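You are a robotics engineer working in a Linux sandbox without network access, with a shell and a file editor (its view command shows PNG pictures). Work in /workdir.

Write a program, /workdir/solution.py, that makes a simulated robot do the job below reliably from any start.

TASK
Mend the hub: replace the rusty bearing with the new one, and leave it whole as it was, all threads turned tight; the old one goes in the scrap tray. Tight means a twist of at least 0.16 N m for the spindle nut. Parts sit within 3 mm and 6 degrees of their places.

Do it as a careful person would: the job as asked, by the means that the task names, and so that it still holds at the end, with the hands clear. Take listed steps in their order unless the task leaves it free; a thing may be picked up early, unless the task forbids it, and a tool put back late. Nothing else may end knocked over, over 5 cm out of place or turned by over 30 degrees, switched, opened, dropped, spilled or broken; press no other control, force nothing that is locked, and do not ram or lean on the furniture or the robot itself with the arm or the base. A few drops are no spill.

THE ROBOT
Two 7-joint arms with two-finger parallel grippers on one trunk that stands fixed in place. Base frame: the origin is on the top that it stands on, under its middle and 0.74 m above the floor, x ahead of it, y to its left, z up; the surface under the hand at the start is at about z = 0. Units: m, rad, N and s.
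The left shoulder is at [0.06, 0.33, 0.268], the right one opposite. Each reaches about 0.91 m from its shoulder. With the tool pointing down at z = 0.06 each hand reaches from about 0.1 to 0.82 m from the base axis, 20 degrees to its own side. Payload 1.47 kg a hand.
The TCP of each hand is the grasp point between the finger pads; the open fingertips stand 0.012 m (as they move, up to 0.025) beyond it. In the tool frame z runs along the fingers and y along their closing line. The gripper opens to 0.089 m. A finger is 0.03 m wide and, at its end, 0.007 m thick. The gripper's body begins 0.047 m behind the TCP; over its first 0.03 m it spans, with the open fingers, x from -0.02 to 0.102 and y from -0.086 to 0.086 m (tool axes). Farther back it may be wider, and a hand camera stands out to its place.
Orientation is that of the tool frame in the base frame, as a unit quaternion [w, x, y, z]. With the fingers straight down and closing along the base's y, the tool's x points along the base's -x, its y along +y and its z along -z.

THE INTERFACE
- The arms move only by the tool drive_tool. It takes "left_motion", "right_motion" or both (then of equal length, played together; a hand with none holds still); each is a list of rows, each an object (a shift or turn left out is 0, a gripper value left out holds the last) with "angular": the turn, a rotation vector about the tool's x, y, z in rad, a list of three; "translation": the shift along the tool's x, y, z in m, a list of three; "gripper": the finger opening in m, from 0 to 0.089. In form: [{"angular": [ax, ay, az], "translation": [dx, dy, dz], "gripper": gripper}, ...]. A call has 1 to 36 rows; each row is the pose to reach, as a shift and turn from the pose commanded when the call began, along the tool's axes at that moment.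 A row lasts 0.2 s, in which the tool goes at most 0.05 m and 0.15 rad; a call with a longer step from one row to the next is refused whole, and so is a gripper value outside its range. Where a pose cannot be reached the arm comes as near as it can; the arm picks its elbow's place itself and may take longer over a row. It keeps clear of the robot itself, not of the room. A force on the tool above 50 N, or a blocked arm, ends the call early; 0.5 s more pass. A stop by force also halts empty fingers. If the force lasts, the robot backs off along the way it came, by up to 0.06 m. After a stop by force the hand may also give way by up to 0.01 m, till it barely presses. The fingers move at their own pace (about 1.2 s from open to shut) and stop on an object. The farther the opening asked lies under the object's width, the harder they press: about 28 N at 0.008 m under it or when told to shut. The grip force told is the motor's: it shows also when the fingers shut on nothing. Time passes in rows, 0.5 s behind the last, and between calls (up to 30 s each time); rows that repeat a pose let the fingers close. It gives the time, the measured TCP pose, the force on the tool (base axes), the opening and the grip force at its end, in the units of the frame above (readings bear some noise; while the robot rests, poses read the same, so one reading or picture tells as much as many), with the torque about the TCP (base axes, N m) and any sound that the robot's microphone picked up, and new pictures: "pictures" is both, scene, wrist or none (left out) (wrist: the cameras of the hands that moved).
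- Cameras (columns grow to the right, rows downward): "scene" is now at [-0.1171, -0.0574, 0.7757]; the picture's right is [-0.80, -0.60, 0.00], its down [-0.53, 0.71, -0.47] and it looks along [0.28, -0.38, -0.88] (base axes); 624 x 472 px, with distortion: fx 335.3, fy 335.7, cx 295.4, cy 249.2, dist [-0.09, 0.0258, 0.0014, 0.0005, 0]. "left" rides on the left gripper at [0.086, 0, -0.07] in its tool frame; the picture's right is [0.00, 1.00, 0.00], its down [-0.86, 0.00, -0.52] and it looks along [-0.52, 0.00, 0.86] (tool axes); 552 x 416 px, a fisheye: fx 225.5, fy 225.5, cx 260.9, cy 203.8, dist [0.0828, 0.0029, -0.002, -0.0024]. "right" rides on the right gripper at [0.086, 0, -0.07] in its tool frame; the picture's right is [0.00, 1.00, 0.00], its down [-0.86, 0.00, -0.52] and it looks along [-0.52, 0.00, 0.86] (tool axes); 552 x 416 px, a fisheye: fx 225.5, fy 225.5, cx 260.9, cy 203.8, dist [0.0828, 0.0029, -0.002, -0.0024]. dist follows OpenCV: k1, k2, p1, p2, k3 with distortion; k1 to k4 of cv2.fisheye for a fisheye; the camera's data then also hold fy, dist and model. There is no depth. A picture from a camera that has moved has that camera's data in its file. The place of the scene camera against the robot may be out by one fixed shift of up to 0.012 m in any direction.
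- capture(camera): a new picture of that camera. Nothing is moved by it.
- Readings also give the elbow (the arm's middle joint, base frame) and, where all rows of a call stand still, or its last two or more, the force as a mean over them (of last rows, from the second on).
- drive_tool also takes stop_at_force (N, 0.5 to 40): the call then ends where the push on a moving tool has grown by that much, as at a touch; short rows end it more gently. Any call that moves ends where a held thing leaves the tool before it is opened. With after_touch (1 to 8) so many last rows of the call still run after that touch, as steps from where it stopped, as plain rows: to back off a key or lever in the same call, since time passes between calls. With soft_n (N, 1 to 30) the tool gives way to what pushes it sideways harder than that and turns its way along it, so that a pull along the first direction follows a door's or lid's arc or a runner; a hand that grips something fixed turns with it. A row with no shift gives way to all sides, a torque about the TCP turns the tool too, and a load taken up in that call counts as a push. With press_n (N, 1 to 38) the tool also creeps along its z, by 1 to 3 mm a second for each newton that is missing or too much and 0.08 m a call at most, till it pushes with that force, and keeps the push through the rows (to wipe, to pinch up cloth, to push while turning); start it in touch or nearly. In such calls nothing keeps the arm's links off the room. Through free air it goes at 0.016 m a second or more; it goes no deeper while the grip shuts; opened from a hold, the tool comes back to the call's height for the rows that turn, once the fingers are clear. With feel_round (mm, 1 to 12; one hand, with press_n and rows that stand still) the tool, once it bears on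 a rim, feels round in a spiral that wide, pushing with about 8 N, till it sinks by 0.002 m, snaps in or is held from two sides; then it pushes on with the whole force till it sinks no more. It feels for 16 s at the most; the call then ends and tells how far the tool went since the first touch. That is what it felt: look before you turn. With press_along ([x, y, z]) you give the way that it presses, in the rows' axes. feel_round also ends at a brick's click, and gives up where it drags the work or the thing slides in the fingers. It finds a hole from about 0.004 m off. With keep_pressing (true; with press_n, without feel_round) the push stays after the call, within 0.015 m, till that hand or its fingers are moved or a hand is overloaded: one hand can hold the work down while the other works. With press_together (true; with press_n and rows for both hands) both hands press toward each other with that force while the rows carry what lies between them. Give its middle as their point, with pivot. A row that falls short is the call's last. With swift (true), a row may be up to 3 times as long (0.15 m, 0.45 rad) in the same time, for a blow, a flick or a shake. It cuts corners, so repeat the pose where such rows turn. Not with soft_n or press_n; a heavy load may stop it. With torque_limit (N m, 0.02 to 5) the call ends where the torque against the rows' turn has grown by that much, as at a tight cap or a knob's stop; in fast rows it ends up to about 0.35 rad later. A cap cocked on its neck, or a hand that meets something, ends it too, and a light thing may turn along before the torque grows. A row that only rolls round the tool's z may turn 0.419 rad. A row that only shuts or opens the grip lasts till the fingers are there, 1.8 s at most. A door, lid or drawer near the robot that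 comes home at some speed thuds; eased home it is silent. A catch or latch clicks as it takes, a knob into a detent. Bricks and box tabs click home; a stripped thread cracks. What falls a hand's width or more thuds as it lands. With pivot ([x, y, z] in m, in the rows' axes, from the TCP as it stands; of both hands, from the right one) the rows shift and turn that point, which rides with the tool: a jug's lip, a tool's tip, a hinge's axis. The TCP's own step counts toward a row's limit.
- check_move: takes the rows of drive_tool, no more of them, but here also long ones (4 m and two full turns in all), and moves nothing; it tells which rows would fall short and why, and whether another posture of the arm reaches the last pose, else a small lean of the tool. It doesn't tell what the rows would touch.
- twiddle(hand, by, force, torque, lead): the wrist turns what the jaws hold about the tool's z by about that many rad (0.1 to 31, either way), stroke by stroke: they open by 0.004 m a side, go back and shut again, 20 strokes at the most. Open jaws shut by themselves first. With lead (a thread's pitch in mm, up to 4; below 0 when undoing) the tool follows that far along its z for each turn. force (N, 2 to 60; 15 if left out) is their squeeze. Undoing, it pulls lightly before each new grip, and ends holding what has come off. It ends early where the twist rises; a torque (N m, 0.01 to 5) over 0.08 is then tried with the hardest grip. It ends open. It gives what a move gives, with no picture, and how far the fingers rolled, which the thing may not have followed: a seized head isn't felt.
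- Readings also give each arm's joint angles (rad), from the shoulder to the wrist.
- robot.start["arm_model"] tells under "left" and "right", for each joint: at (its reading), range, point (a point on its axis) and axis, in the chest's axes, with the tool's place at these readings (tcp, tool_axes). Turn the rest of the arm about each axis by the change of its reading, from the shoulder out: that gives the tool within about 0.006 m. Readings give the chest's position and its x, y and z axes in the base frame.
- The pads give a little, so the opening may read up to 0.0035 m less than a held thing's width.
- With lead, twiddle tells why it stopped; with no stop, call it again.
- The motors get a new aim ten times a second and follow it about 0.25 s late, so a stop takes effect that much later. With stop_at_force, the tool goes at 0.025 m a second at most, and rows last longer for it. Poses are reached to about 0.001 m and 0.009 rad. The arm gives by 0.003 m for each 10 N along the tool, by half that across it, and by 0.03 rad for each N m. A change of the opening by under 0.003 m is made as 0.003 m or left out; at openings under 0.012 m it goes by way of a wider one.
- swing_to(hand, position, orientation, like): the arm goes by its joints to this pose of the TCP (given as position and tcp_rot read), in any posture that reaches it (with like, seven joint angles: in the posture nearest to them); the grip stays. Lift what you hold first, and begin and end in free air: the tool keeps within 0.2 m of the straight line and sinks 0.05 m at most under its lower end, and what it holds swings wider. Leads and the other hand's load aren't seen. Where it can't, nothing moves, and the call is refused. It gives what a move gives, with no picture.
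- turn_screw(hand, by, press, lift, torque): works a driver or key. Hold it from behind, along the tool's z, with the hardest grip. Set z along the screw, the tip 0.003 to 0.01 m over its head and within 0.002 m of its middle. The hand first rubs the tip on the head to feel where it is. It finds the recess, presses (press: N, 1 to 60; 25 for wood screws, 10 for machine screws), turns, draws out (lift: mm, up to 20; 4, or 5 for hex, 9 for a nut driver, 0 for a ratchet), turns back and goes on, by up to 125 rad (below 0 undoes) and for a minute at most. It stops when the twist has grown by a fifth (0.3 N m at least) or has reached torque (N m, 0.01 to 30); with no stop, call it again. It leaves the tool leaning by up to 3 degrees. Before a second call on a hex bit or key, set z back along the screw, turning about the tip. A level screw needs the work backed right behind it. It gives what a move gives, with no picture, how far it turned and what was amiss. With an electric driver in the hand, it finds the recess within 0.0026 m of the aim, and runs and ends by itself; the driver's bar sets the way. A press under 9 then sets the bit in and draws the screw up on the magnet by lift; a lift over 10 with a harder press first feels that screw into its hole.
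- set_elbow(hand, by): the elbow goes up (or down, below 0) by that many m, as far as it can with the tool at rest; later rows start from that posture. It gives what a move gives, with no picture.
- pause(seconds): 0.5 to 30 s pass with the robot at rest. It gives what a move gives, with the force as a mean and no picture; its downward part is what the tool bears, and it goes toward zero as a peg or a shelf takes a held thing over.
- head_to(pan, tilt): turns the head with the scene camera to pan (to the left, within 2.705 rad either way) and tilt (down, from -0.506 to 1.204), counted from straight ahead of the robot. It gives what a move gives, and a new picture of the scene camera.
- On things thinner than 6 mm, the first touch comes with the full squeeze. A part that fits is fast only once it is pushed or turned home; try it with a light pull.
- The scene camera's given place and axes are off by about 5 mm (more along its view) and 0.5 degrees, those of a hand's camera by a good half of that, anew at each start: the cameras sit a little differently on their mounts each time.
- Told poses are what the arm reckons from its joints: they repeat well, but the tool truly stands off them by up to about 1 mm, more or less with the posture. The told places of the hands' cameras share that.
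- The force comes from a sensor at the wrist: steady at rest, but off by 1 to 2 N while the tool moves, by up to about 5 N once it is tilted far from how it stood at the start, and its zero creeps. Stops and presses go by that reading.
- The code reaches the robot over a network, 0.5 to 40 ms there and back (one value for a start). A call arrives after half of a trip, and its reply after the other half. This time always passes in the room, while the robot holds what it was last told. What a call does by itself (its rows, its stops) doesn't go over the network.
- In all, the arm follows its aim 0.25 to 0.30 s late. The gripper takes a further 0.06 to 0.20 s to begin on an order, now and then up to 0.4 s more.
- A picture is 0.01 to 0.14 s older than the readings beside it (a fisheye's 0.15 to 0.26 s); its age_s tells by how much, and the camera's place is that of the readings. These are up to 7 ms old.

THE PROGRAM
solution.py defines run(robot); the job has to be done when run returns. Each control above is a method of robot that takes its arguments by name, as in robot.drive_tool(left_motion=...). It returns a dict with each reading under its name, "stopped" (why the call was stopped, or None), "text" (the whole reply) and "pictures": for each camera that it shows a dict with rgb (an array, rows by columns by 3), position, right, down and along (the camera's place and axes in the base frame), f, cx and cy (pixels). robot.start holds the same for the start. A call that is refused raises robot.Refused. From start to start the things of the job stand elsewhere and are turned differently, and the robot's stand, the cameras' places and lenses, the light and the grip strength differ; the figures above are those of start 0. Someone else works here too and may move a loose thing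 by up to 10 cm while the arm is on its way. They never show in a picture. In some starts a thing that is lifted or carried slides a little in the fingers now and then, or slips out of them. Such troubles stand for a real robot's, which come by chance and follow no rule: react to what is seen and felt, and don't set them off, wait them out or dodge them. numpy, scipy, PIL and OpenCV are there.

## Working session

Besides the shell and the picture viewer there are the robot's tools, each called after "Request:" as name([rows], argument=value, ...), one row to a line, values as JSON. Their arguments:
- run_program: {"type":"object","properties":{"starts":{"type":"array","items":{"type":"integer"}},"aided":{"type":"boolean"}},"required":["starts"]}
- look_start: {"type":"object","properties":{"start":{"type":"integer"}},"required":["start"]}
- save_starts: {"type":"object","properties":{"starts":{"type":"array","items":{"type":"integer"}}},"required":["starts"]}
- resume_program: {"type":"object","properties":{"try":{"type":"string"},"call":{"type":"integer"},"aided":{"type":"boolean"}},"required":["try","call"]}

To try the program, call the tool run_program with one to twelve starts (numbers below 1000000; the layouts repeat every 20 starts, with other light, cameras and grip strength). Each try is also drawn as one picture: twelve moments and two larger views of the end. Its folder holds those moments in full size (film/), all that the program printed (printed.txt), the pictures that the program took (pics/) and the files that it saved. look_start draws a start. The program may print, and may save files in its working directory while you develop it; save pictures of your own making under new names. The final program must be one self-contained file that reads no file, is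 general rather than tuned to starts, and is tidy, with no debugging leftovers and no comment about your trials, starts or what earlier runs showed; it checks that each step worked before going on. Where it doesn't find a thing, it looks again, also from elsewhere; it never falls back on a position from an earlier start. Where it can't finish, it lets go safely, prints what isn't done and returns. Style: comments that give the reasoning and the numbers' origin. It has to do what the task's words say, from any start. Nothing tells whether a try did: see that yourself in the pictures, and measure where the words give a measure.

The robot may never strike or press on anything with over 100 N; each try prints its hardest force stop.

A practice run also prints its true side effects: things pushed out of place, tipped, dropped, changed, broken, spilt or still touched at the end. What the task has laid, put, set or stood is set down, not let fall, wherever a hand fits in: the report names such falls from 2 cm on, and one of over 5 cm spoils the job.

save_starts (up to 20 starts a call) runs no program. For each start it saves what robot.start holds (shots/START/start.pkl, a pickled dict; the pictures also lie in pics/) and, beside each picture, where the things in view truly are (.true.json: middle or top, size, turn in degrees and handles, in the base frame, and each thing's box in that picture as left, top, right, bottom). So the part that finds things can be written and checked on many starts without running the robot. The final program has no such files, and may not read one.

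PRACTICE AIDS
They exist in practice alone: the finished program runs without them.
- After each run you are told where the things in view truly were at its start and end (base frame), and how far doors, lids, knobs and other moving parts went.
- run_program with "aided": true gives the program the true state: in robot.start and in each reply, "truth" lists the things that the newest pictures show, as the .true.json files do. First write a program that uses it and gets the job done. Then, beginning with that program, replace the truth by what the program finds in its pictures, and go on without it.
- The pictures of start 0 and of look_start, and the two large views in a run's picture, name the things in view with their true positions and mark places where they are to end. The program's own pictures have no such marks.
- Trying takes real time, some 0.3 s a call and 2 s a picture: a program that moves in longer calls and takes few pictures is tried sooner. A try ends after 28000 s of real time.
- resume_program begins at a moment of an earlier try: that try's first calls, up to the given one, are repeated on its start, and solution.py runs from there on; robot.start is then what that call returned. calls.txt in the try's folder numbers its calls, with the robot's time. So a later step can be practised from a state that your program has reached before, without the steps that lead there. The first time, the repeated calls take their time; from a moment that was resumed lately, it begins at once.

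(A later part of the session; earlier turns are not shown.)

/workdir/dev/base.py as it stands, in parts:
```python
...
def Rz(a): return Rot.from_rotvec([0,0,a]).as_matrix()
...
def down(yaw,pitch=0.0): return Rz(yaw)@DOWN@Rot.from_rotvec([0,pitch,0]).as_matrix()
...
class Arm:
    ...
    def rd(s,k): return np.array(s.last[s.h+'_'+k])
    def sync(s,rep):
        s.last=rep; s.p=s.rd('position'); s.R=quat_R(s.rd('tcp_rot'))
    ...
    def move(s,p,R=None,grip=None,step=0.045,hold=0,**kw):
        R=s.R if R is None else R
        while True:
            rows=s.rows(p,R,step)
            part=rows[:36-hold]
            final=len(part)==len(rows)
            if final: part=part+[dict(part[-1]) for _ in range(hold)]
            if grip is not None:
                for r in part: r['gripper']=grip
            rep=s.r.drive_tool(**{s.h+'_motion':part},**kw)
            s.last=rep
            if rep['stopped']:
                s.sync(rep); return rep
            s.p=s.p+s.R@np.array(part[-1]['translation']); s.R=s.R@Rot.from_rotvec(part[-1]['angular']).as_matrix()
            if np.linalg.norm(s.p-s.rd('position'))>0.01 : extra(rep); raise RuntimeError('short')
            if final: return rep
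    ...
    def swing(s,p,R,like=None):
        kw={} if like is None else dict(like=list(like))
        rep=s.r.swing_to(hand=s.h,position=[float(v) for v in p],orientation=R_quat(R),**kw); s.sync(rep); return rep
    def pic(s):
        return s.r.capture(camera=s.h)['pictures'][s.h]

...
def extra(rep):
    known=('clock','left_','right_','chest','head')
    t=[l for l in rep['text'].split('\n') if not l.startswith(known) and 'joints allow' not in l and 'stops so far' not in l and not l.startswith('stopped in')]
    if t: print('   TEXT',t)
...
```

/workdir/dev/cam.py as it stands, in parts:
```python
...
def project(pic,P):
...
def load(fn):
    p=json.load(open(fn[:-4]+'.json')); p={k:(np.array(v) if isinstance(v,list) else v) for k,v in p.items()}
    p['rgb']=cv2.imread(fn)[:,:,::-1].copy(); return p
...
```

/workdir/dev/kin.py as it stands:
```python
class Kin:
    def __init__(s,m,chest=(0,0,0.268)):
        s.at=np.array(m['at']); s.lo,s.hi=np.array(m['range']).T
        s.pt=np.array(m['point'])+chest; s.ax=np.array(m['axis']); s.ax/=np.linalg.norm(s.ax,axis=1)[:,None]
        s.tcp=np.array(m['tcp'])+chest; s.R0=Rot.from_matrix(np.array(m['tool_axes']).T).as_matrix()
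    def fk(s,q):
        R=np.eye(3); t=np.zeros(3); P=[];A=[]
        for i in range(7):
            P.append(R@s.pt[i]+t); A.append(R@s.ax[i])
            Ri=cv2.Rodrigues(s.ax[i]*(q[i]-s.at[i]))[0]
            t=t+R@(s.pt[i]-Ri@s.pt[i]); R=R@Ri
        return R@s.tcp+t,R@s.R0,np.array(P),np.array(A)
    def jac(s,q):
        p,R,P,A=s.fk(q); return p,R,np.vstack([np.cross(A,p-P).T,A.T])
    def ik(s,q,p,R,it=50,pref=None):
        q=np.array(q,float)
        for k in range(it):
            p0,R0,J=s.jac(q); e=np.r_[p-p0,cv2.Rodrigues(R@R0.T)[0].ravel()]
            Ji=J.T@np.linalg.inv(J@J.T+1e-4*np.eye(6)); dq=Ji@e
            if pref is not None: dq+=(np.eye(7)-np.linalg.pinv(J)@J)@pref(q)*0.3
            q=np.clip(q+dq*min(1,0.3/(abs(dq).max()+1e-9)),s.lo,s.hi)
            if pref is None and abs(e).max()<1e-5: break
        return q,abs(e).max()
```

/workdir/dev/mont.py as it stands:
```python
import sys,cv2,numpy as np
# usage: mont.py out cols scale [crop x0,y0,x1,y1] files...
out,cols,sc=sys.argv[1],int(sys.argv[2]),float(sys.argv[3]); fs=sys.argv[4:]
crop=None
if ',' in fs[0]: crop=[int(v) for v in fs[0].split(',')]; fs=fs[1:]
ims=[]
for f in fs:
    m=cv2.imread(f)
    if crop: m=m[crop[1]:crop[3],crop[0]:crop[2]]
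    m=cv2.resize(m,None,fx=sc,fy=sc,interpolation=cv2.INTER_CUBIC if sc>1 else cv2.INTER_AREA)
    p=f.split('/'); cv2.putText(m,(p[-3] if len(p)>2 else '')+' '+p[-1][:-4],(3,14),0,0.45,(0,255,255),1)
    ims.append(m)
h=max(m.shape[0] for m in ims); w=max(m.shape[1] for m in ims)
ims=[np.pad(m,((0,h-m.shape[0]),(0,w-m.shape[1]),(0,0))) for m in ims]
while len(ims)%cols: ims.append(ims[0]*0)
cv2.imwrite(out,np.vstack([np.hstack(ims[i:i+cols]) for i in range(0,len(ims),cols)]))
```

```bash
cd /workdir; python3 - <<'E'
s=open('dev/base.py').read()
s=s.replace("if np.linalg.norm(s.p-s.rd('position'))>0.01 :","if 'out of reach' in rep['text'] or np.linalg.norm(s.p-s.rd('position'))>0.012 :")
open('dev/base.py','w').write(s)
E
cat > dev/e9.py <<'E'
def run(robot):
    L=Arm(robot,'left'); K=Kin(robot.start['arm_model']['left']); log=[]
    Rr=Arm(robot,'right'); KR=Kin(robot.start['arm_model']['right'])
    q=np.array([2.3,0.2,-2.9,1.9,0,1.4,0]); p,R,_,_=KR.fk(q); print(p)
    q=np.array([-2.6,0.0,1.5,1.8,0,1.34,0]); p,R,_,_=KR.fk(q); print(p)
    try:
        Rr.swing(p,R,q); print('swung',Rr.rd('joint angles'),Rr.last['clock']); extra(Rr.last)
    except robot.Refused as e: print(e)
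    robot.capture(camera='scene')
    def go(p,R):
        rows=L.rows(p,R); n=len(rows); p0,R0=L.p.copy(),L.R.copy()
        for k in list(range(3,n,3))+[n]:
            try: L.move(p0+(np.array(p)-p0)*k/n,R0@Rot.from_rotvec(rows[k-1]['angular']).as_matrix())
            except RuntimeError: L.sync(L.last); log.append(None); log.append((L.p.copy(),L.R.copy(),L.rd('joint angles'))); break
            log.append((L.p.copy(),L.R.copy(),L.rd('joint angles')))
        print(np.round(p,3),L.rd('joint angles'),L.rd('elbow'))
    log.append((L.p.copy(),L.R.copy(),L.rd('joint angles')))
    go([0.36,0.1,0.33],down(0.8)); go([0.3,0,0.3],down(1.9))
    for y in (3.0,1.9,0.5,1.9): go([0.222,-0.155,0.2],down(y))
    for k in range(2):
        go([0.25,0.05,0.2],down(1.9)); go([0.25,0.05,0.04],down(1.9)); go([0.25,0.05,0.2],down(1.9)); go([0.222,-0.155,0.2],down(1.9))
    go([0.222,-0.155,0.2],down(0.3)); go([0.222,-0.155,0.2],down(0.3,-0.65)); go([0.222,-0.155,0.2],down(0.3))
    go([0.222,-0.155,0.2],down(-0.5)); go([0.222,-0.155,0.2],down(-1.0)); go([0.222,-0.155,0.2],down(0.5)); go([0.222,-0.155,0.2],down(1.9))
    for k in range(2): L.move(L.p,hold=5); print(L.rd('joint angles'))
    pickle.dump(log,open('iklog.pkl','wb'))
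    L.sync(robot.set_elbow(hand='left',by=0.2)); print('elbow',L.rd('joint angles'),L.rd('elbow')); extra(L.last)
    print(robot.check_move(left_motion=L.rows(L.p+[-0.1,-0.1,0],L.R))['text'][-700:])
    print(robot.check_move(left_motion=L.rows(L.p+[0,0,0.1],L.R)))
E
cat dev/base.py dev/kin.py dev/e9.py > solution.py
```

```text
(no output)
```

Request:
run_program(starts=[0], aided=true)

```text
start 0: the program ran to its end; ended at 73 s after 62 calls; force stops 0; side effects: none; picture: runs/011_start0/film.png
truly, at the start (base frame, m): new bearing middle [0.094, -0.178, 0.01], turned -148.0 degrees; alloy hub body middle [0.222, -0.155, 0.053], turned -90.0 degrees; grease cap middle [0.222, -0.155, 0.102], turned -90.0 degrees; scrap tray top [0.258, -0.426, 0.004], turned -82.0 degrees; trailer hub leaflet middle [0.538, -0.085, 0.133], turned -88.0 degrees; scrap tray middle [0.258, -0.426, 0.015], turned -82.0 degrees
truly, at the end (base frame, m): new bearing middle [0.094, -0.178, 0.01], turned -148.0 degrees; alloy hub body middle [0.222, -0.155, 0.053], turned -90.0 degrees; grease cap middle [0.222, -0.155, 0.102], turned -90.0 degrees; scrap tray top [0.258, -0.426, 0.004], turned -82.0 degrees; scrap tray middle [0.258, -0.426, 0.015], turned -82.0 degrees; trailer hub leaflet middle [0.538, -0.085, 0.133], turned -88.0 degrees
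41   0.3429  0.548 ]
[ 0.222 -0.155  0.2  ] [ 0.471  0.236  0.838  1.925 -0.201  1.066  0.15 ] [0.1339 0.249  0.545 ]
[0.25 0.05 0.2 ] [ 0.375 -0.499  0.552  2.525  0.293  1.063 -0.518] [-0.044  0.341  0.547]
[0.25 0.05 0.04] [ 0.264 -0.031  0.721  2.717  0.051  0.45  -0.304] [0.0801 0.2888 0.5619]
[0.25 0.05 0.2 ] [ 0.339 -0.503  0.583  2.522  0.309  1.07  -0.532] [-0.0469  0.3369  0.5461]
[ 0.222 -0.155  0.2  ] [ 0.41   0.253  0.909  1.92  -0.225  1.073  0.169] [0.139 0.25  0.544]
[ 0.222 -0.155  0.2  ] [ 0.185  0.374  1.19   1.913 -0.386  1.112 -1.314] [0.174  0.2591 0.5342]
[ 0.222 -0.155  0.2  ] [ 0.709  0.415  0.939  1.836 -0.937  1.463 -0.88 ] [0.144  0.2017 0.524 ]
[ 0.222 -0.155  0.2  ] [ 0.195  0.374  1.18   1.911 -0.389  1.112 -1.319] [0.174 0.258 0.534]
[ 0.222 -0.155  0.2  ] [ 0.108  0.49   1.319  1.899 -0.52   1.162 -2.023] [0.2031 0.2631 0.5199]
[ 0.222 -0.155  0.2  ] [ 0.07   0.581  1.4    1.892 -0.616  1.208 -2.459] [0.224  0.2671 0.5079]
[ 0.222 -0.155  0.2  ] [ 0.229  0.347  1.134  1.911 -0.354  1.103 -1.136] [0.1671 0.2561 0.5361]
[ 0.222 -0.155  0.2  ] [ 0.433  0.253  0.883  1.915 -0.218  1.077  0.161] [0.1391 0.2489 0.543 ]
[ 0.431  0.253  0.883  1.915 -0.218  1.077  0.159]
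[ 0.431  0.253  0.883  1.915 -0.218  1.077  0.159]
elbow [ 1.042  0.169  0.216  1.92  -0.037  1.058  0.028] [0.1012 0.2379 0.5479]
   TEXT ['left hand out of reach, approached as far as the arm can: row 1']
left hand would fall short: row 3, 4 (row 3: the arm would meet the other arm; short by 0.016 m and 0.0 rad; no clear posture reaches the last pose from here)
{'stopped': None, 'text': 'every row is in reach', 'every row is in reach': '', 'truth': [{'name': 'new bearing', 'centre': [0.094, -0.178, 0.01], 'size': [0.053, 0.053, 0.02], 'yaw': -148.0, 'tilt': 0, 'foot_top_z': [0.0, 0.02]}, {'name': 'alloy hub body', 'centre': [0.222, -0.155, 0.053], 'size': [0.128, 0.128, 0.066], 'yaw': -90.0, 'tilt': 0, 'foot_top_z': [0.02, 0.086]}, {'name': 'grease cap', 'centre': [0.222, -0.155, 0.102], 'size': [0.056, 0.056, 0.056], 'yaw': -90.0, 'tilt': 0, 'foot_top_z': [0.074, 0.13]}, {'name': 'scrap tray', 'top': [0.258, -0.426, 0.004], 'size': [0.116, 0.116], 'yaw': -82.0}, {'name': 'scrap tray', 'centre': [0.258, -0.426, 0.015], 'size': [0.13, 0.13, 0.03], 'yaw': -82.0, 'tilt': 0, 'foot_top_z': [0.0, 0.03]}, {'name': 'trailer hub leaflet', 'centre': [0.538, -0.085, 0.133], 'size': [0.42, 0.193, 0.265], 'yaw': -88.0, 'tilt': 0, 'foot_top_z': [0.0, 0.265]}], 'pictures': {}}
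```

```bash
cd /workdir; head -14 runs/011_start0/printed.txt | cut -c1-200; ls runs/011_start0 runs/011_start0/pics; cat > dev/fitik.py <<'E'
exec(open('dev/base.py').read()); exec(open('dev/kin.py').read())
np.set_printoptions(precision=3,suppress=True,linewidth=200)
s=pickle.load(open('shots/0/start.pkl','rb')); K=Kin(s['arm_model']['left'])
log=pickle.load(open('runs/011_start0/iklog.pkl','rb'))
for a,b in zip(log,log[1:]):
    if a is None or b is None: continue
    q=a[2].copy(); p0,R0,_,_=K.fk(a[2]); p1,R1,_,_=K.fk(b[2]); rv=Rot.from_matrix(R0.T@R1).as_rotvec()
    for t in np.linspace(0,1,9)[1:]:
        q,e=K.ik(q,p0+(p1-p0)*t,R0@Rot.from_rotvec(rv*t).as_matrix())
    print(b[2],'err',b[2]-q, 'fk',np.round(1000*(p1-b[0]),1))
E
python3 dev/fitik.py
```

```text
[ 0.41560423 -0.57077509  0.35233495]
[ 0.27774032 -0.75777419  0.31193905]
swung [-2.480e+00 -2.000e-03  1.379e+00  1.799e+00  5.000e-03  1.340e+00
 -5.000e-03] 3.6
[0.36 0.1  0.33] [ 0.522 -0.344  0.108  2.093  0.04   1.393 -1.724] [0.0139 0.3501 0.5608]
[0.3 0.  0.3] [ 0.463 -0.264  0.424  2.082  0.112  1.306 -0.396] [0.0229 0.324  0.5629]
[ 0.222 -0.155  0.2  ] [ 0.614  0.208  0.682  1.92  -0.15   1.066  1.22 ] [0.123  0.2449 0.5459]
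[ 0.222 -0.155  0.2  ] [ 0.508  0.227  0.798  1.922 -0.187  1.066  0.14 ] [0.131  0.2481 0.5452]
[ 0.222 -0.155  0.2  ] [ 0.347  0.274  0.981  1.922 -0.257  1.075 -1.208] [0.1459 0.2531 0.542 ]
[ 0.222 -0.155  0.2  ] [ 0.527  0.22   0.775  1.923 -0.178  1.063  0.136] [0.1289 0.2479 0.546 ]
[0.25 0.05 0.2 ] [ 0.396 -0.492  0.532  2.527  0.279  1.059 -0.506] [-0.0411  0.344   0.548 ]
[0.25 0.05 0.04] [ 0.295 -0.037  0.691  2.724  0.052  0.445 -0.305] [0.079  0.289  0.5622]
[0.25 0.05 0.2 ] [ 0.396 -0.49   0.534  2.524  0.278  1.059 -0.504] [-0.041   0.3429  0.548 ]
[ 0.222 -0.155  0.2  ] [ 0.471  0.236  0.838  1.925 -0.201  1.066  0.15 ] [0.1339 0.249  0.545 ]
runs/011_start0:
calls.txt
film
film.png
iklog.pkl
pics
printed.txt
solution.py

runs/011_start0/pics:
000_left.json
000_left.png
000_right.json
000_right.png
000_scene.json
000_scene.png
002_scene.json
002_scene.png
[ 0.569 -0.091  0.112  1.871  0.009  1.354 -2.058] err [-0.005 -0.     0.005 -0.     0.     0.    -0.   ] fk [ 0.3 -0.2 -0.1]
[ 0.522 -0.344  0.108  2.093  0.04   1.393 -1.724] err [-0.001 -0.     0.    -0.     0.     0.    -0.   ] fk [-0.4  0.2 -0.6]
[ 0.499 -0.328  0.227  2.101  0.075  1.361 -1.23 ] err [ 0.001  0.    -0.001  0.    -0.    -0.     0.   ] fk [-0.4 -0.3  0.7]
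[ 0.476 -0.293  0.347  2.093  0.101  1.328 -0.731] err [ 0.  0. -0.  0. -0. -0.  0.] fk [-0.1 -0.7  0.2]
[ 0.463 -0.264  0.424  2.082  0.112  1.306 -0.396] err [ 0.001  0.    -0.001  0.    -0.    -0.     0.   ] fk [-0.4 -0.1 -0.2]
[ 0.466 -0.136  0.576  2.065  0.08   1.192  0.176] err [ 0.001  0.    -0.001  0.    -0.    -0.     0.   ] fk [-0.  -0.3  0. ]
[ 0.52   0.059  0.681  1.997 -0.04   1.101  0.801] err [ 0. -0. -0. -0.  0. -0. -0.] fk [-1.7 -0.7 -0.5]
[ 0.614  0.208  0.682  1.92  -0.15   1.066  1.22 ] err [-0.  0.  0. -0. -0.  0.  0.] fk [-0.8 -0.4  0. ]
[ 0.574  0.213  0.724  1.923 -0.162  1.063  0.808] err [ 0.003 -0.001 -0.003  0.     0.001 -0.    -0.001] fk [-0.1 -0.2 -0.3]
[ 0.536  0.222  0.768  1.922 -0.176  1.065  0.41 ] err [ 0.003 -0.001 -0.004  0.     0.001 -0.    -0.001] fk [-0.9 -0.6 -0.4]
[ 0.508  0.227  0.798  1.922 -0.187  1.066  0.14 ] err [ 0.003 -0.001 -0.003  0.     0.001 -0.    -0.001] fk [-0.2 -0.4 -0.1]
[ 0.463  0.237  0.848  1.923 -0.202  1.066 -0.269] err [ 0.004 -0.001 -0.004  0.     0.002 -0.    -0.001] fk [-0.5 -0.5 -0.2]
[ 0.415  0.25   0.901  1.923 -0.223  1.068 -0.672] err [ 0.003 -0.001 -0.004  0.     0.002 -0.    -0.001] fk [ 0.3 -0.3 -0.2]
[ 0.367  0.267  0.96   1.922 -0.25   1.073 -1.073] err [ 0.003 -0.001 -0.004  0.     0.002 -0.    -0.001] fk [-0.8 -0.6  0. ]
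[ 0.347  0.274  0.981  1.922 -0.257  1.075 -1.208] err [ 0.001 -0.    -0.001  0.     0.001 -0.    -0.   ] fk [-0.3 -0.2 -0.2]
[ 0.403  0.251  0.913  1.925 -0.225  1.068 -0.812] err [ 0.003 -0.001 -0.004  0.     0.002 -0.    -0.001] fk [ 0.3  0.2 -0.2]
[ 0.461  0.236  0.852  1.925 -0.202  1.065 -0.405] err [ 0.003 -0.001 -0.003  0.     0.001 -0.    -0.001] fk [-1.7 -0.5 -0.2]
[ 0.511  0.223  0.794  1.923 -0.183  1.065 -0.002] err [ 0.003 -0.001 -0.004  0.     0.001 -0.    -0.001] fk [-0.3 -0.4  0.7]
[ 0.527  0.22   0.775  1.923 -0.178  1.063  0.136] err [ 0.001 -0.    -0.001  0.     0.    -0.    -0.   ] fk [ 0.4 -0.5  0.6]
[ 0.4   -0.243  0.677  2.325  0.178  1.011 -0.274] err [ 0.002  0.    -0.001  0.    -0.001 -0.     0.   ] fk [ 0.1 -0.2 -0.3]
[ 0.396 -0.492  0.532  2.527  0.279  1.059 -0.506] err [-0.024 -0.006  0.022 -0.001  0.013  0.003 -0.011] fk [-0.  -0.1  0.1]
[ 0.349 -0.199  0.656  2.697  0.209  0.614 -0.421] err [ 0.011  0.002 -0.011  0.    -0.005 -0.001  0.003] fk [-0.9 -0.7  0.2]
[ 0.295 -0.037  0.691  2.724  0.052  0.445 -0.305] err [ 0.  0. -0. -0. -0.  0.  0.] fk [-0.5 -0.1  0.1]
[ 0.389 -0.428  0.574  2.602  0.284  0.92  -0.499] err [ 0.006  0.002 -0.006  0.    -0.003 -0.001  0.003] fk [-0.3  0.1 -0.1]
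[ 0.396 -0.49   0.534  2.524  0.278  1.059 -0.504] err [ 0.003  0.001 -0.003  0.    -0.002 -0.     0.001] fk [-0.1 -1.2  0.6]
[ 0.365 -0.105  0.782  2.206  0.086  1.007 -0.145] err [ 0.012  0.001 -0.011  0.    -0.002 -0.     0.002] fk [-0.4 -0.6  0.7]
[ 0.471  0.236  0.838  1.925 -0.201  1.066  0.15 ] err [-0.003  0.001  0.003 -0.    -0.001  0.     0.001] fk [ 0.   0.4 -1.5]
[ 0.335 -0.253  0.738  2.321  0.197  1.014 -0.291] err [ 0.004  0.001 -0.004  0.    -0.002 -0.     0.001] fk [ 0.7 -1.1 -0.1]
[ 0.375 -0.499  0.552  2.525  0.293  1.063 -0.518] err [ 0.005  0.002 -0.005  0.    -0.003 -0.001  0.003] fk [-0.5 -0.9  0.8]
[ 0.321 -0.197  0.682  2.693  0.218  0.618 -0.428] err [ 0.012  0.002 -0.013  0.    -0.005 -0.001  0.004] fk [-0.5 -0.7 -0.4]
[ 0.264 -0.031  0.721  2.717  0.051  0.45  -0.304] err [-0.001 -0.     0.001 -0.     0.     0.    -0.   ] fk [-0.2 -1.4  0. ]
[ 0.328 -0.438  0.63   2.594  0.318  0.932 -0.524] err [-0.027 -0.008  0.026 -0.001  0.016  0.004 -0.013] fk [ 0.1 -0.8  0.1]
[ 0.339 -0.503  0.583  2.522  0.309  1.07  -0.532] err [ 0.004  0.001 -0.004  0.    -0.002 -0.001  0.002] fk [-0.2 -0.4 -0.4]
[ 0.286 -0.103  0.859  2.196  0.093  1.018 -0.15 ] err [ 0.012  0.001 -0.012  0.    -0.002 -0.     0.002] fk [-0.4 -1.2  0.7]
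[ 0.41   0.253  0.909  1.92  -0.225  1.073  0.169] err [-0.003  0.001  0.004 -0.    -0.001  0.     0.001] fk [-0.6 -0.5  0.4]
[ 0.365  0.269  0.962  1.918 -0.25   1.079 -0.215] err [ 0.006 -0.002 -0.007  0.     0.003 -0.001 -0.002] fk [-0.4 -0.4  0.7]
[ 0.286  0.298  1.054  1.92  -0.295  1.087 -0.585] err [-0.022  0.011  0.027 -0.001 -0.015  0.003  0.01 ] fk [0.2 0.7 0.9]
[ 0.236  0.332  1.119  1.916 -0.337  1.098 -0.953] err [ 0.004 -0.003 -0.005  0.     0.004 -0.001 -0.002] fk [0.1 0.3 0.6]
[ 0.185  0.374  1.19   1.913 -0.386  1.112 -1.314] err [ 0.003 -0.003 -0.005  0.     0.004 -0.001 -0.003] fk [-1.  -0.1  0.7]
[ 0.494  0.354  1.031  1.878 -0.719  1.276 -1.04 ] err [ 0.004 -0.003 -0.006  0.     0.003 -0.002 -0.002] fk [1.  0.8 0.5]
[ 0.709  0.415  0.939  1.836 -0.937  1.463 -0.88 ] err [ 0.003 -0.002 -0.004  0.     0.002 -0.002 -0.001] fk [ 0.3 -0.   0.9]
[ 0.405  0.337  1.061  1.895 -0.599  1.194 -1.136] err [ 0.007 -0.004 -0.009  0.     0.005 -0.002 -0.003] fk [ 0.2 -0.9 -0.4]
[ 0.195  0.374  1.18   1.911 -0.389  1.112 -1.319] err [-0.018  0.015  0.024 -0.001 -0.019  0.006  0.013] fk [-0.3 -0.5 -0.2]
[ 0.143  0.424  1.253  1.909 -0.449  1.131 -1.676] err [ 0.002 -0.003 -0.004  0.     0.004 -0.001 -0.003] fk [ 0.3  0.1 -0.1]
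[ 0.108  0.49   1.319  1.899 -0.52   1.162 -2.023] err [ 0.002 -0.003 -0.003  0.     0.003 -0.001 -0.002] fk [ 0.1 -0.7  0.1]
[ 0.08   0.56   1.381  1.892 -0.593  1.196 -2.353] err [ 0.    -0.001 -0.001  0.     0.001 -0.001 -0.001] fk [-0.4 -1.1  0.2]
[ 0.07   0.581  1.4    1.892 -0.616  1.208 -2.459] err [ 0.    -0.001 -0.001  0.     0.001 -0.001 -0.001] fk [ 0.1 -0.2 -0.1]
[ 0.094  0.518  1.346  1.899 -0.55   1.175 -2.093] err [-0.006  0.014  0.013 -0.001 -0.015  0.007  0.01 ] fk [-0.5 -0.1 -0.7]
[ 0.133  0.443  1.271  1.906 -0.468  1.14  -1.738] err [ 0.002 -0.002 -0.003  0.     0.003 -0.001 -0.002] fk [ 0.2  0.1 -0.5]
[ 0.188  0.38   1.19   1.909 -0.394  1.115 -1.377] err [ 0.003 -0.003 -0.004  0.     0.003 -0.001 -0.002] fk [-0.6 -0.8  0.5]
[ 0.229  0.347  1.134  1.911 -0.354  1.103 -1.136] err [ 0.003 -0.002 -0.003  0.     0.002 -0.001 -0.002] fk [-0.3 -0.9  0.4]
[ 0.293  0.309  1.051  1.911 -0.302  1.094 -0.752] err [ 0.003 -0.002 -0.004  0.     0.002 -0.001 -0.002] fk [ 0.3 -0.6  0.3]
[ 0.356  0.281  0.976  1.913 -0.26   1.086 -0.367] err [ 0.005 -0.002 -0.006  0.     0.003 -0.001 -0.002] fk [-0.9 -0.7 -0.2]
[ 0.414  0.26   0.906  1.913 -0.227  1.079  0.028] err [ 0.004 -0.001 -0.005  0.     0.002 -0.    -0.001] fk [-0.2 -1.1  0.1]
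[ 0.433  0.253  0.883  1.915 -0.218  1.077  0.161] err [ 0.002 -0.001 -0.002  0.     0.001 -0.    -0.001] fk [ 0.1 -0.6 -0.3]
```

View /workdir/runs/011_start0/film.png

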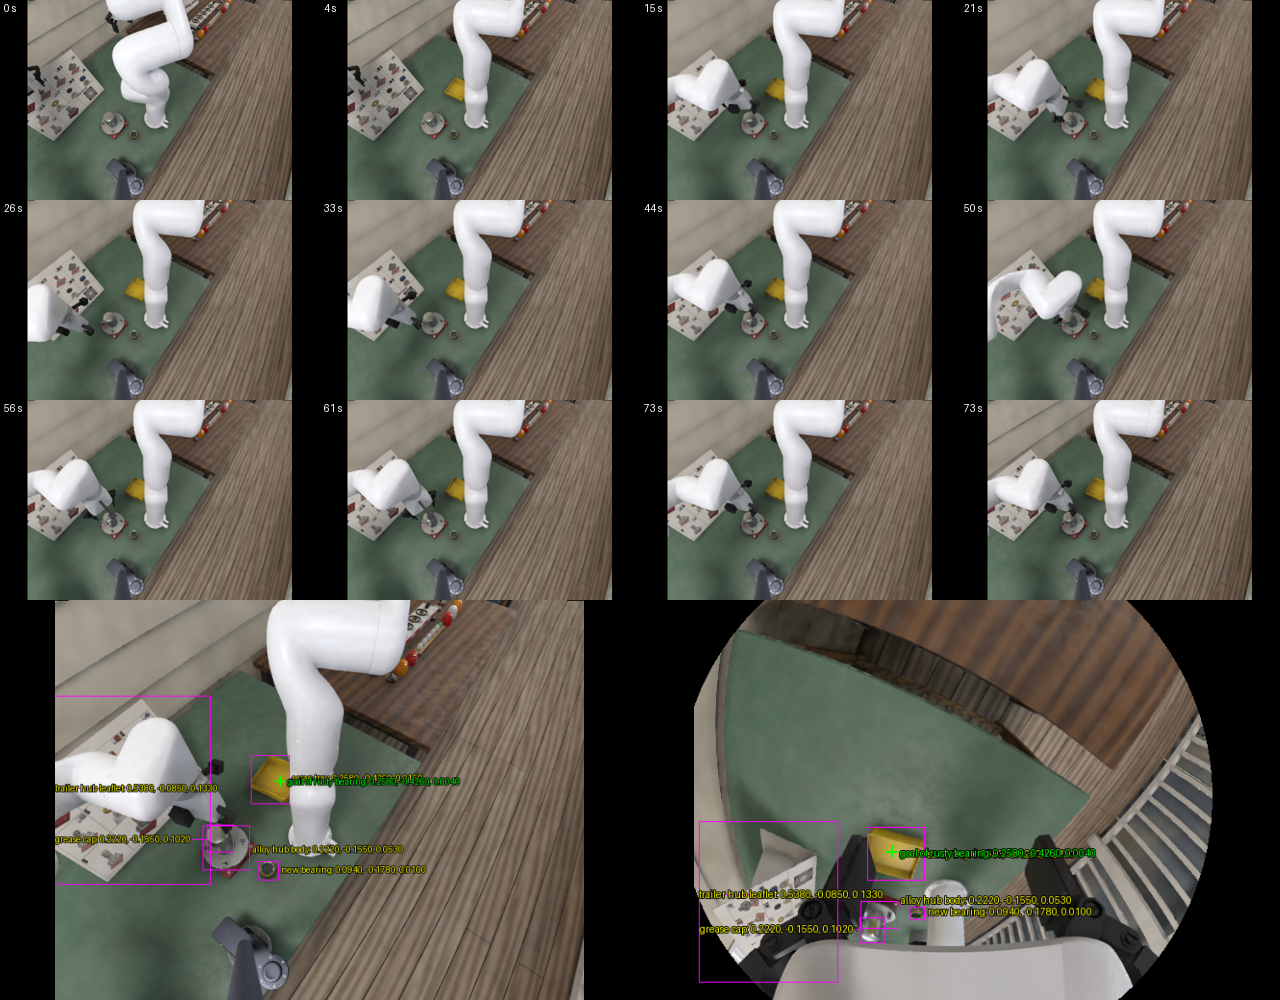

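```bash
cd /workdir; cat > dev/geo1.py <<'E'
exec(open('dev/base.py').read()); exec(open('dev/kin.py').read())
import sys; sys.path.insert(0,'dev')
from cam import *
np.set_printoptions(precision=4,suppress=True,linewidth=200)
for i in (0,1,7):
  s=pickle.load(open(f'shots/{i}/start.pkl','rb'))
  for h in ('left','right'):
    K=Kin(s['arm_model'][h]); p,R,P,A=K.fk(np.zeros(7)); print(i,h,p,R.ravel()); 
    if i==0: print(np.c_[P,A])
E
python3 dev/geo1.py; python3 dev/mont.py pics/m.png 3 1 shots/1/pics/000_scene.png shots/5/pics/000_scene.png shots/7/pics/000_scene.png runs/011_start0/pics/002_scene.png runs/011_start0/film/05*.png  runs/011_start0/film/07*.png
```

```text
0 left [-0.041   0.3299  1.1503] [-1.     -0.0001 -0.      0.0001 -1.      0.0001 -0.      0.0001  1.    ]
[[ 0.06    0.33    0.268   0.      0.     -1.    ]
 [ 0.06    0.33    0.268   0.      1.      0.    ]
 [ 0.06    0.33    0.561  -0.      0.0001 -1.    ]
 [ 0.1125  0.33    0.561   0.      1.     -0.    ]
 [ 0.0351  0.33    0.9035 -0.     -0.     -1.    ]
 [ 0.0351  0.33    0.9035  0.0001  1.     -0.    ]
 [-0.0409  0.33    1.0005  0.     -0.0001 -1.    ]]
0 right [-0.0409 -0.3299  1.1504] [-1.      0.0001  0.0002 -0.0001 -1.     -0.      0.0002 -0.      1.    ]
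[[ 0.06   -0.33    0.268   0.      0.      1.    ]
 [ 0.06   -0.33    0.268   0.      1.      0.    ]
 [ 0.0601 -0.33    0.561   0.0001 -0.      1.    ]
 [ 0.1125 -0.33    0.561   0.      1.     -0.    ]
 [ 0.035  -0.33    0.9035  0.0002  0.      1.    ]
 [ 0.035  -0.33    0.9035 -0.      1.     -0.    ]
 [-0.0409 -0.33    1.0006  0.0002 -0.      1.    ]]
1 left [-0.041   0.3301  1.1504] [-1.      0.0001 -0.0001 -0.0001 -1.      0.0001 -0.0001  0.0001  1.    ]
1 right [-0.041  -0.3299  1.1504] [-1.     -0.0001  0.0001  0.0001 -1.      0.      0.0001  0.      1.    ]
7 left [-0.0409  0.3301  1.1504] [-1.     -0.0001  0.0001  0.0001 -1.      0.      0.0001  0.      1.    ]
7 right [-0.041  -0.33    1.1503] [-1.     -0.     -0.0001  0.     -1.     -0.     -0.0001 -0.      1.    ]
```

View /workdir/pics/m.png

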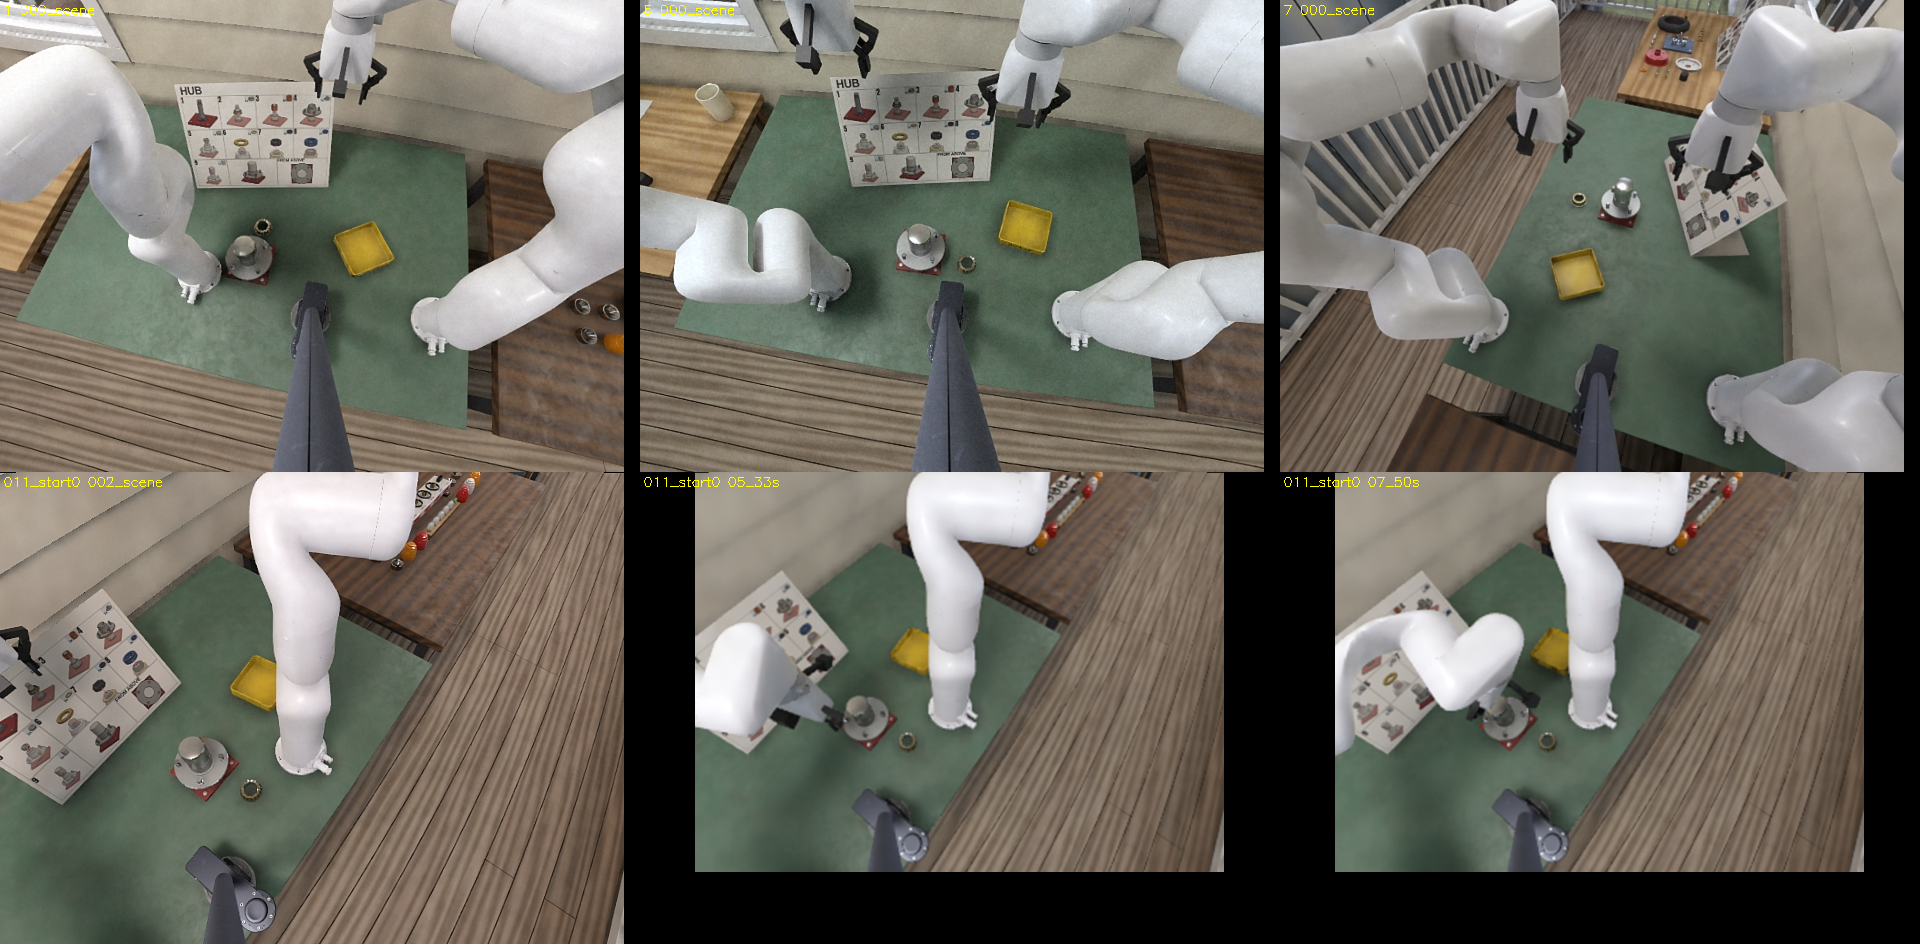

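```bash
cd /workdir; cat > dev/geo2.py <<'E'
def run(robot):
    L=Arm(robot,'left'); K=Kin(robot.start['arm_model']['left'])
    Rr=Arm(robot,'right'); KR=Kin(robot.start['arm_model']['right'])
    out=[]
    q=np.array([0.3,-0.4,0,1.9,0,1.2,0]); 
    R=Rz(-1.35)@Rot.from_rotvec([0,np.pi/2+0.45,0]).as_matrix()@Rz(np.pi)
    p=np.array([0.3,0.2,0.45]); q,e=K.ik([0.2,-0.3,0,2,1,1.5,0],p,R,200); print(q,e,R)
    L.swing(p,R,q)
    for q in ([-0.2,-0.2,0,1.7,0,1.6,0],[1.4,0.0,-1.4,1.6,0,1.57,1.57],[-1.0,0,0.3,1.5,0,1.6,-1.57],[-2.0,0,1.3,1.5,0,1.6,-2.57],[0.3,0.3,0,1.5,0,1.3,1.57]):
        p,R,_,_=KR.fk(q)
        try: Rr.swing(p,R,q)
        except robot.Refused as e: print(e); continue
        out.append((Rr.rd('joint angles'),L.pic()))
        out.append((Rr.rd('joint angles'),robot.head_to(pan=-0.7,tilt=0.6)['pictures']['scene']))
    pickle.dump(out,open('arm.pkl','wb'))
E
cat dev/base.py dev/kin.py dev/geo2.py > solution.py
```

```text
(no output)
```

Request:
run_program(starts=[17], aided=true)

```text
start 17: the program ran to its end; ended at 27 s after 16 calls; force stops 0; side effects: none; picture: runs/012_start17/film.png
truly, at the start (base frame, m): new bearing middle [0.13, -0.024, 0.01], turned 119.0 degrees; alloy hub body middle [0.172, 0.095, 0.053], turned -90.0 degrees; grease cap middle [0.172, 0.095, 0.102], turned -90.0 degrees; scrap tray top [0.199, -0.19, 0.004], turned -54.0 degrees; trailer hub leaflet middle [0.514, 0.081, 0.133], turned -83.0 degrees; scrap tray middle [0.199, -0.19, 0.015], turned -54.0 degrees
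truly, at the end (base frame, m): new bearing middle [0.13, -0.024, 0.01], turned 119.0 degrees; alloy hub body middle [0.172, 0.095, 0.053], turned -90.0 degrees; grease cap middle [0.172, 0.095, 0.102], turned -90.0 degrees; scrap tray top [0.199, -0.19, 0.004], turned -54.0 degrees; trailer hub leaflet middle [0.514, 0.081, 0.133], turned -83.0 degrees
[ 0.20221568 -1.05369623 -0.32185213  2.55175146  0.82073868  1.37109663
 -1.41820883] 2.581508290466772e-08 [[ 9.52603606e-02 -9.75723358e-01  1.97203937e-01]
 [-4.24406031e-01 -2.19006687e-01 -8.78587270e-01]
 [ 9.00447102e-01  1.10272966e-16 -4.34965534e-01]]
```

```bash
cd /workdir; cat > dev/geo3.py <<'E'
exec(open('dev/base.py').read()); exec(open('dev/kin.py').read())
import sys; sys.path.insert(0,'dev')
from cam import *
exec(open('dev/links.py').read())
s=pickle.load(open('shots/17/start.pkl','rb')); K=Kin(s['arm_model']['right'])
def frames(K,q):
    def ch(q):
        T=np.eye(4); out=[T]
        for i in range(7):
            M=np.eye(4); M[:3,:3]=cv2.Rodrigues(K.ax[i]*(q[i]-K.at[i]))[0]; M[:3,3]=K.pt[i]-M[:3,:3]@K.pt[i]; T=T@M; out.append(T)
        return out
    return [a@np.linalg.inv(b) for a,b in zip(ch(q),ch(np.zeros(7)))]
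ims=[]
for q,pic in pickle.load(open('runs/012_start17/arm.pkl','rb')):
    S=2; m=cv2.resize(pic['rgb'][:,:,::-1],None,fx=S,fy=S); mask=np.zeros(m.shape[:2],'u1'); F=frames(K,q)
    for link,r,pts in LINKS:
        pts=np.array(pts)
        for a,b in zip(pts,pts[1:]):
            for t in np.linspace(0,1,8):
                c=a+(b-a)*t+[0.06,-0.33,0]; c=F[link][:3,:3]@c+F[link][:3,3]
                d=c-pic['position']; d/=np.linalg.norm(d); e1=np.cross(d,[0,0,1.]); e1/=np.linalg.norm(e1); e2=np.cross(d,e1); an=np.linspace(0,6.28,24)[:,None]
                u,v,ok=project(pic,c+r*(e1*np.cos(an)+e2*np.sin(an)))
                if ok.all(): cv2.fillPoly(mask,[np.int32(np.c_[u,v]*S)],255)
    cv2.drawContours(m,cv2.findContours(mask,cv2.RETR_LIST,cv2.CHAIN_APPROX_NONE)[0],-1,(0,0,255),1)
    ims.append(cv2.resize(m,(660,500),interpolation=cv2.INTER_AREA))
ims=ims[0::2]+ims[1::2]
cv2.imwrite('pics/m.png',np.vstack([np.hstack(ims[i:i+3]) for i in (0,3,6)]))
E
cat > dev/links.py <<'E'
LINKS=[(0,0.048,[(0,0,0.02),(0,0,0.155)]),
(1,0.048,[(0,0,0.155),(0,0,0.268),(0,0.06,0.268)]),
(2,0.048,[(0,0.06,0.268),(0,0.1,0.268),(0,0.1,0.35),(0,0,0.43),(0,0,0.48)]),
(3,0.045,[(0,0,0.48),(0.0525,0,0.561),(0.0525,-0.06,0.561)]),
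(4,0.045,[(0.0525,-0.06,0.561),(0.0525,-0.09,0.561),(0,-0.08,0.62),(-0.025,0,0.70),(-0.025,0,0.74)]),
(5,0.04,[(-0.025,0,0.74),(-0.025,-0.07,0.84),(-0.025,-0.07,0.9035)]),
(6,0.042,[(-0.025,-0.04,0.9035),(-0.025,0,0.9035),(-0.101,0,0.9035),(-0.101,0,0.98)]),
(7,0.04,[(-0.101,0,0.98),(-0.101,0,1.07)])]
E
cat runs/012_start17/printed.txt; python3 dev/geo3.py
```

```text
[ 0.20221568 -1.05369623 -0.32185213  2.55175146  0.82073868  1.37109663
 -1.41820883] 2.581508290466772e-08 [[ 9.52603606e-02 -9.75723358e-01  1.97203937e-01]
 [-4.24406031e-01 -2.19006687e-01 -8.78587270e-01]
 [ 9.00447102e-01  1.10272966e-16 -4.34965534e-01]]
```

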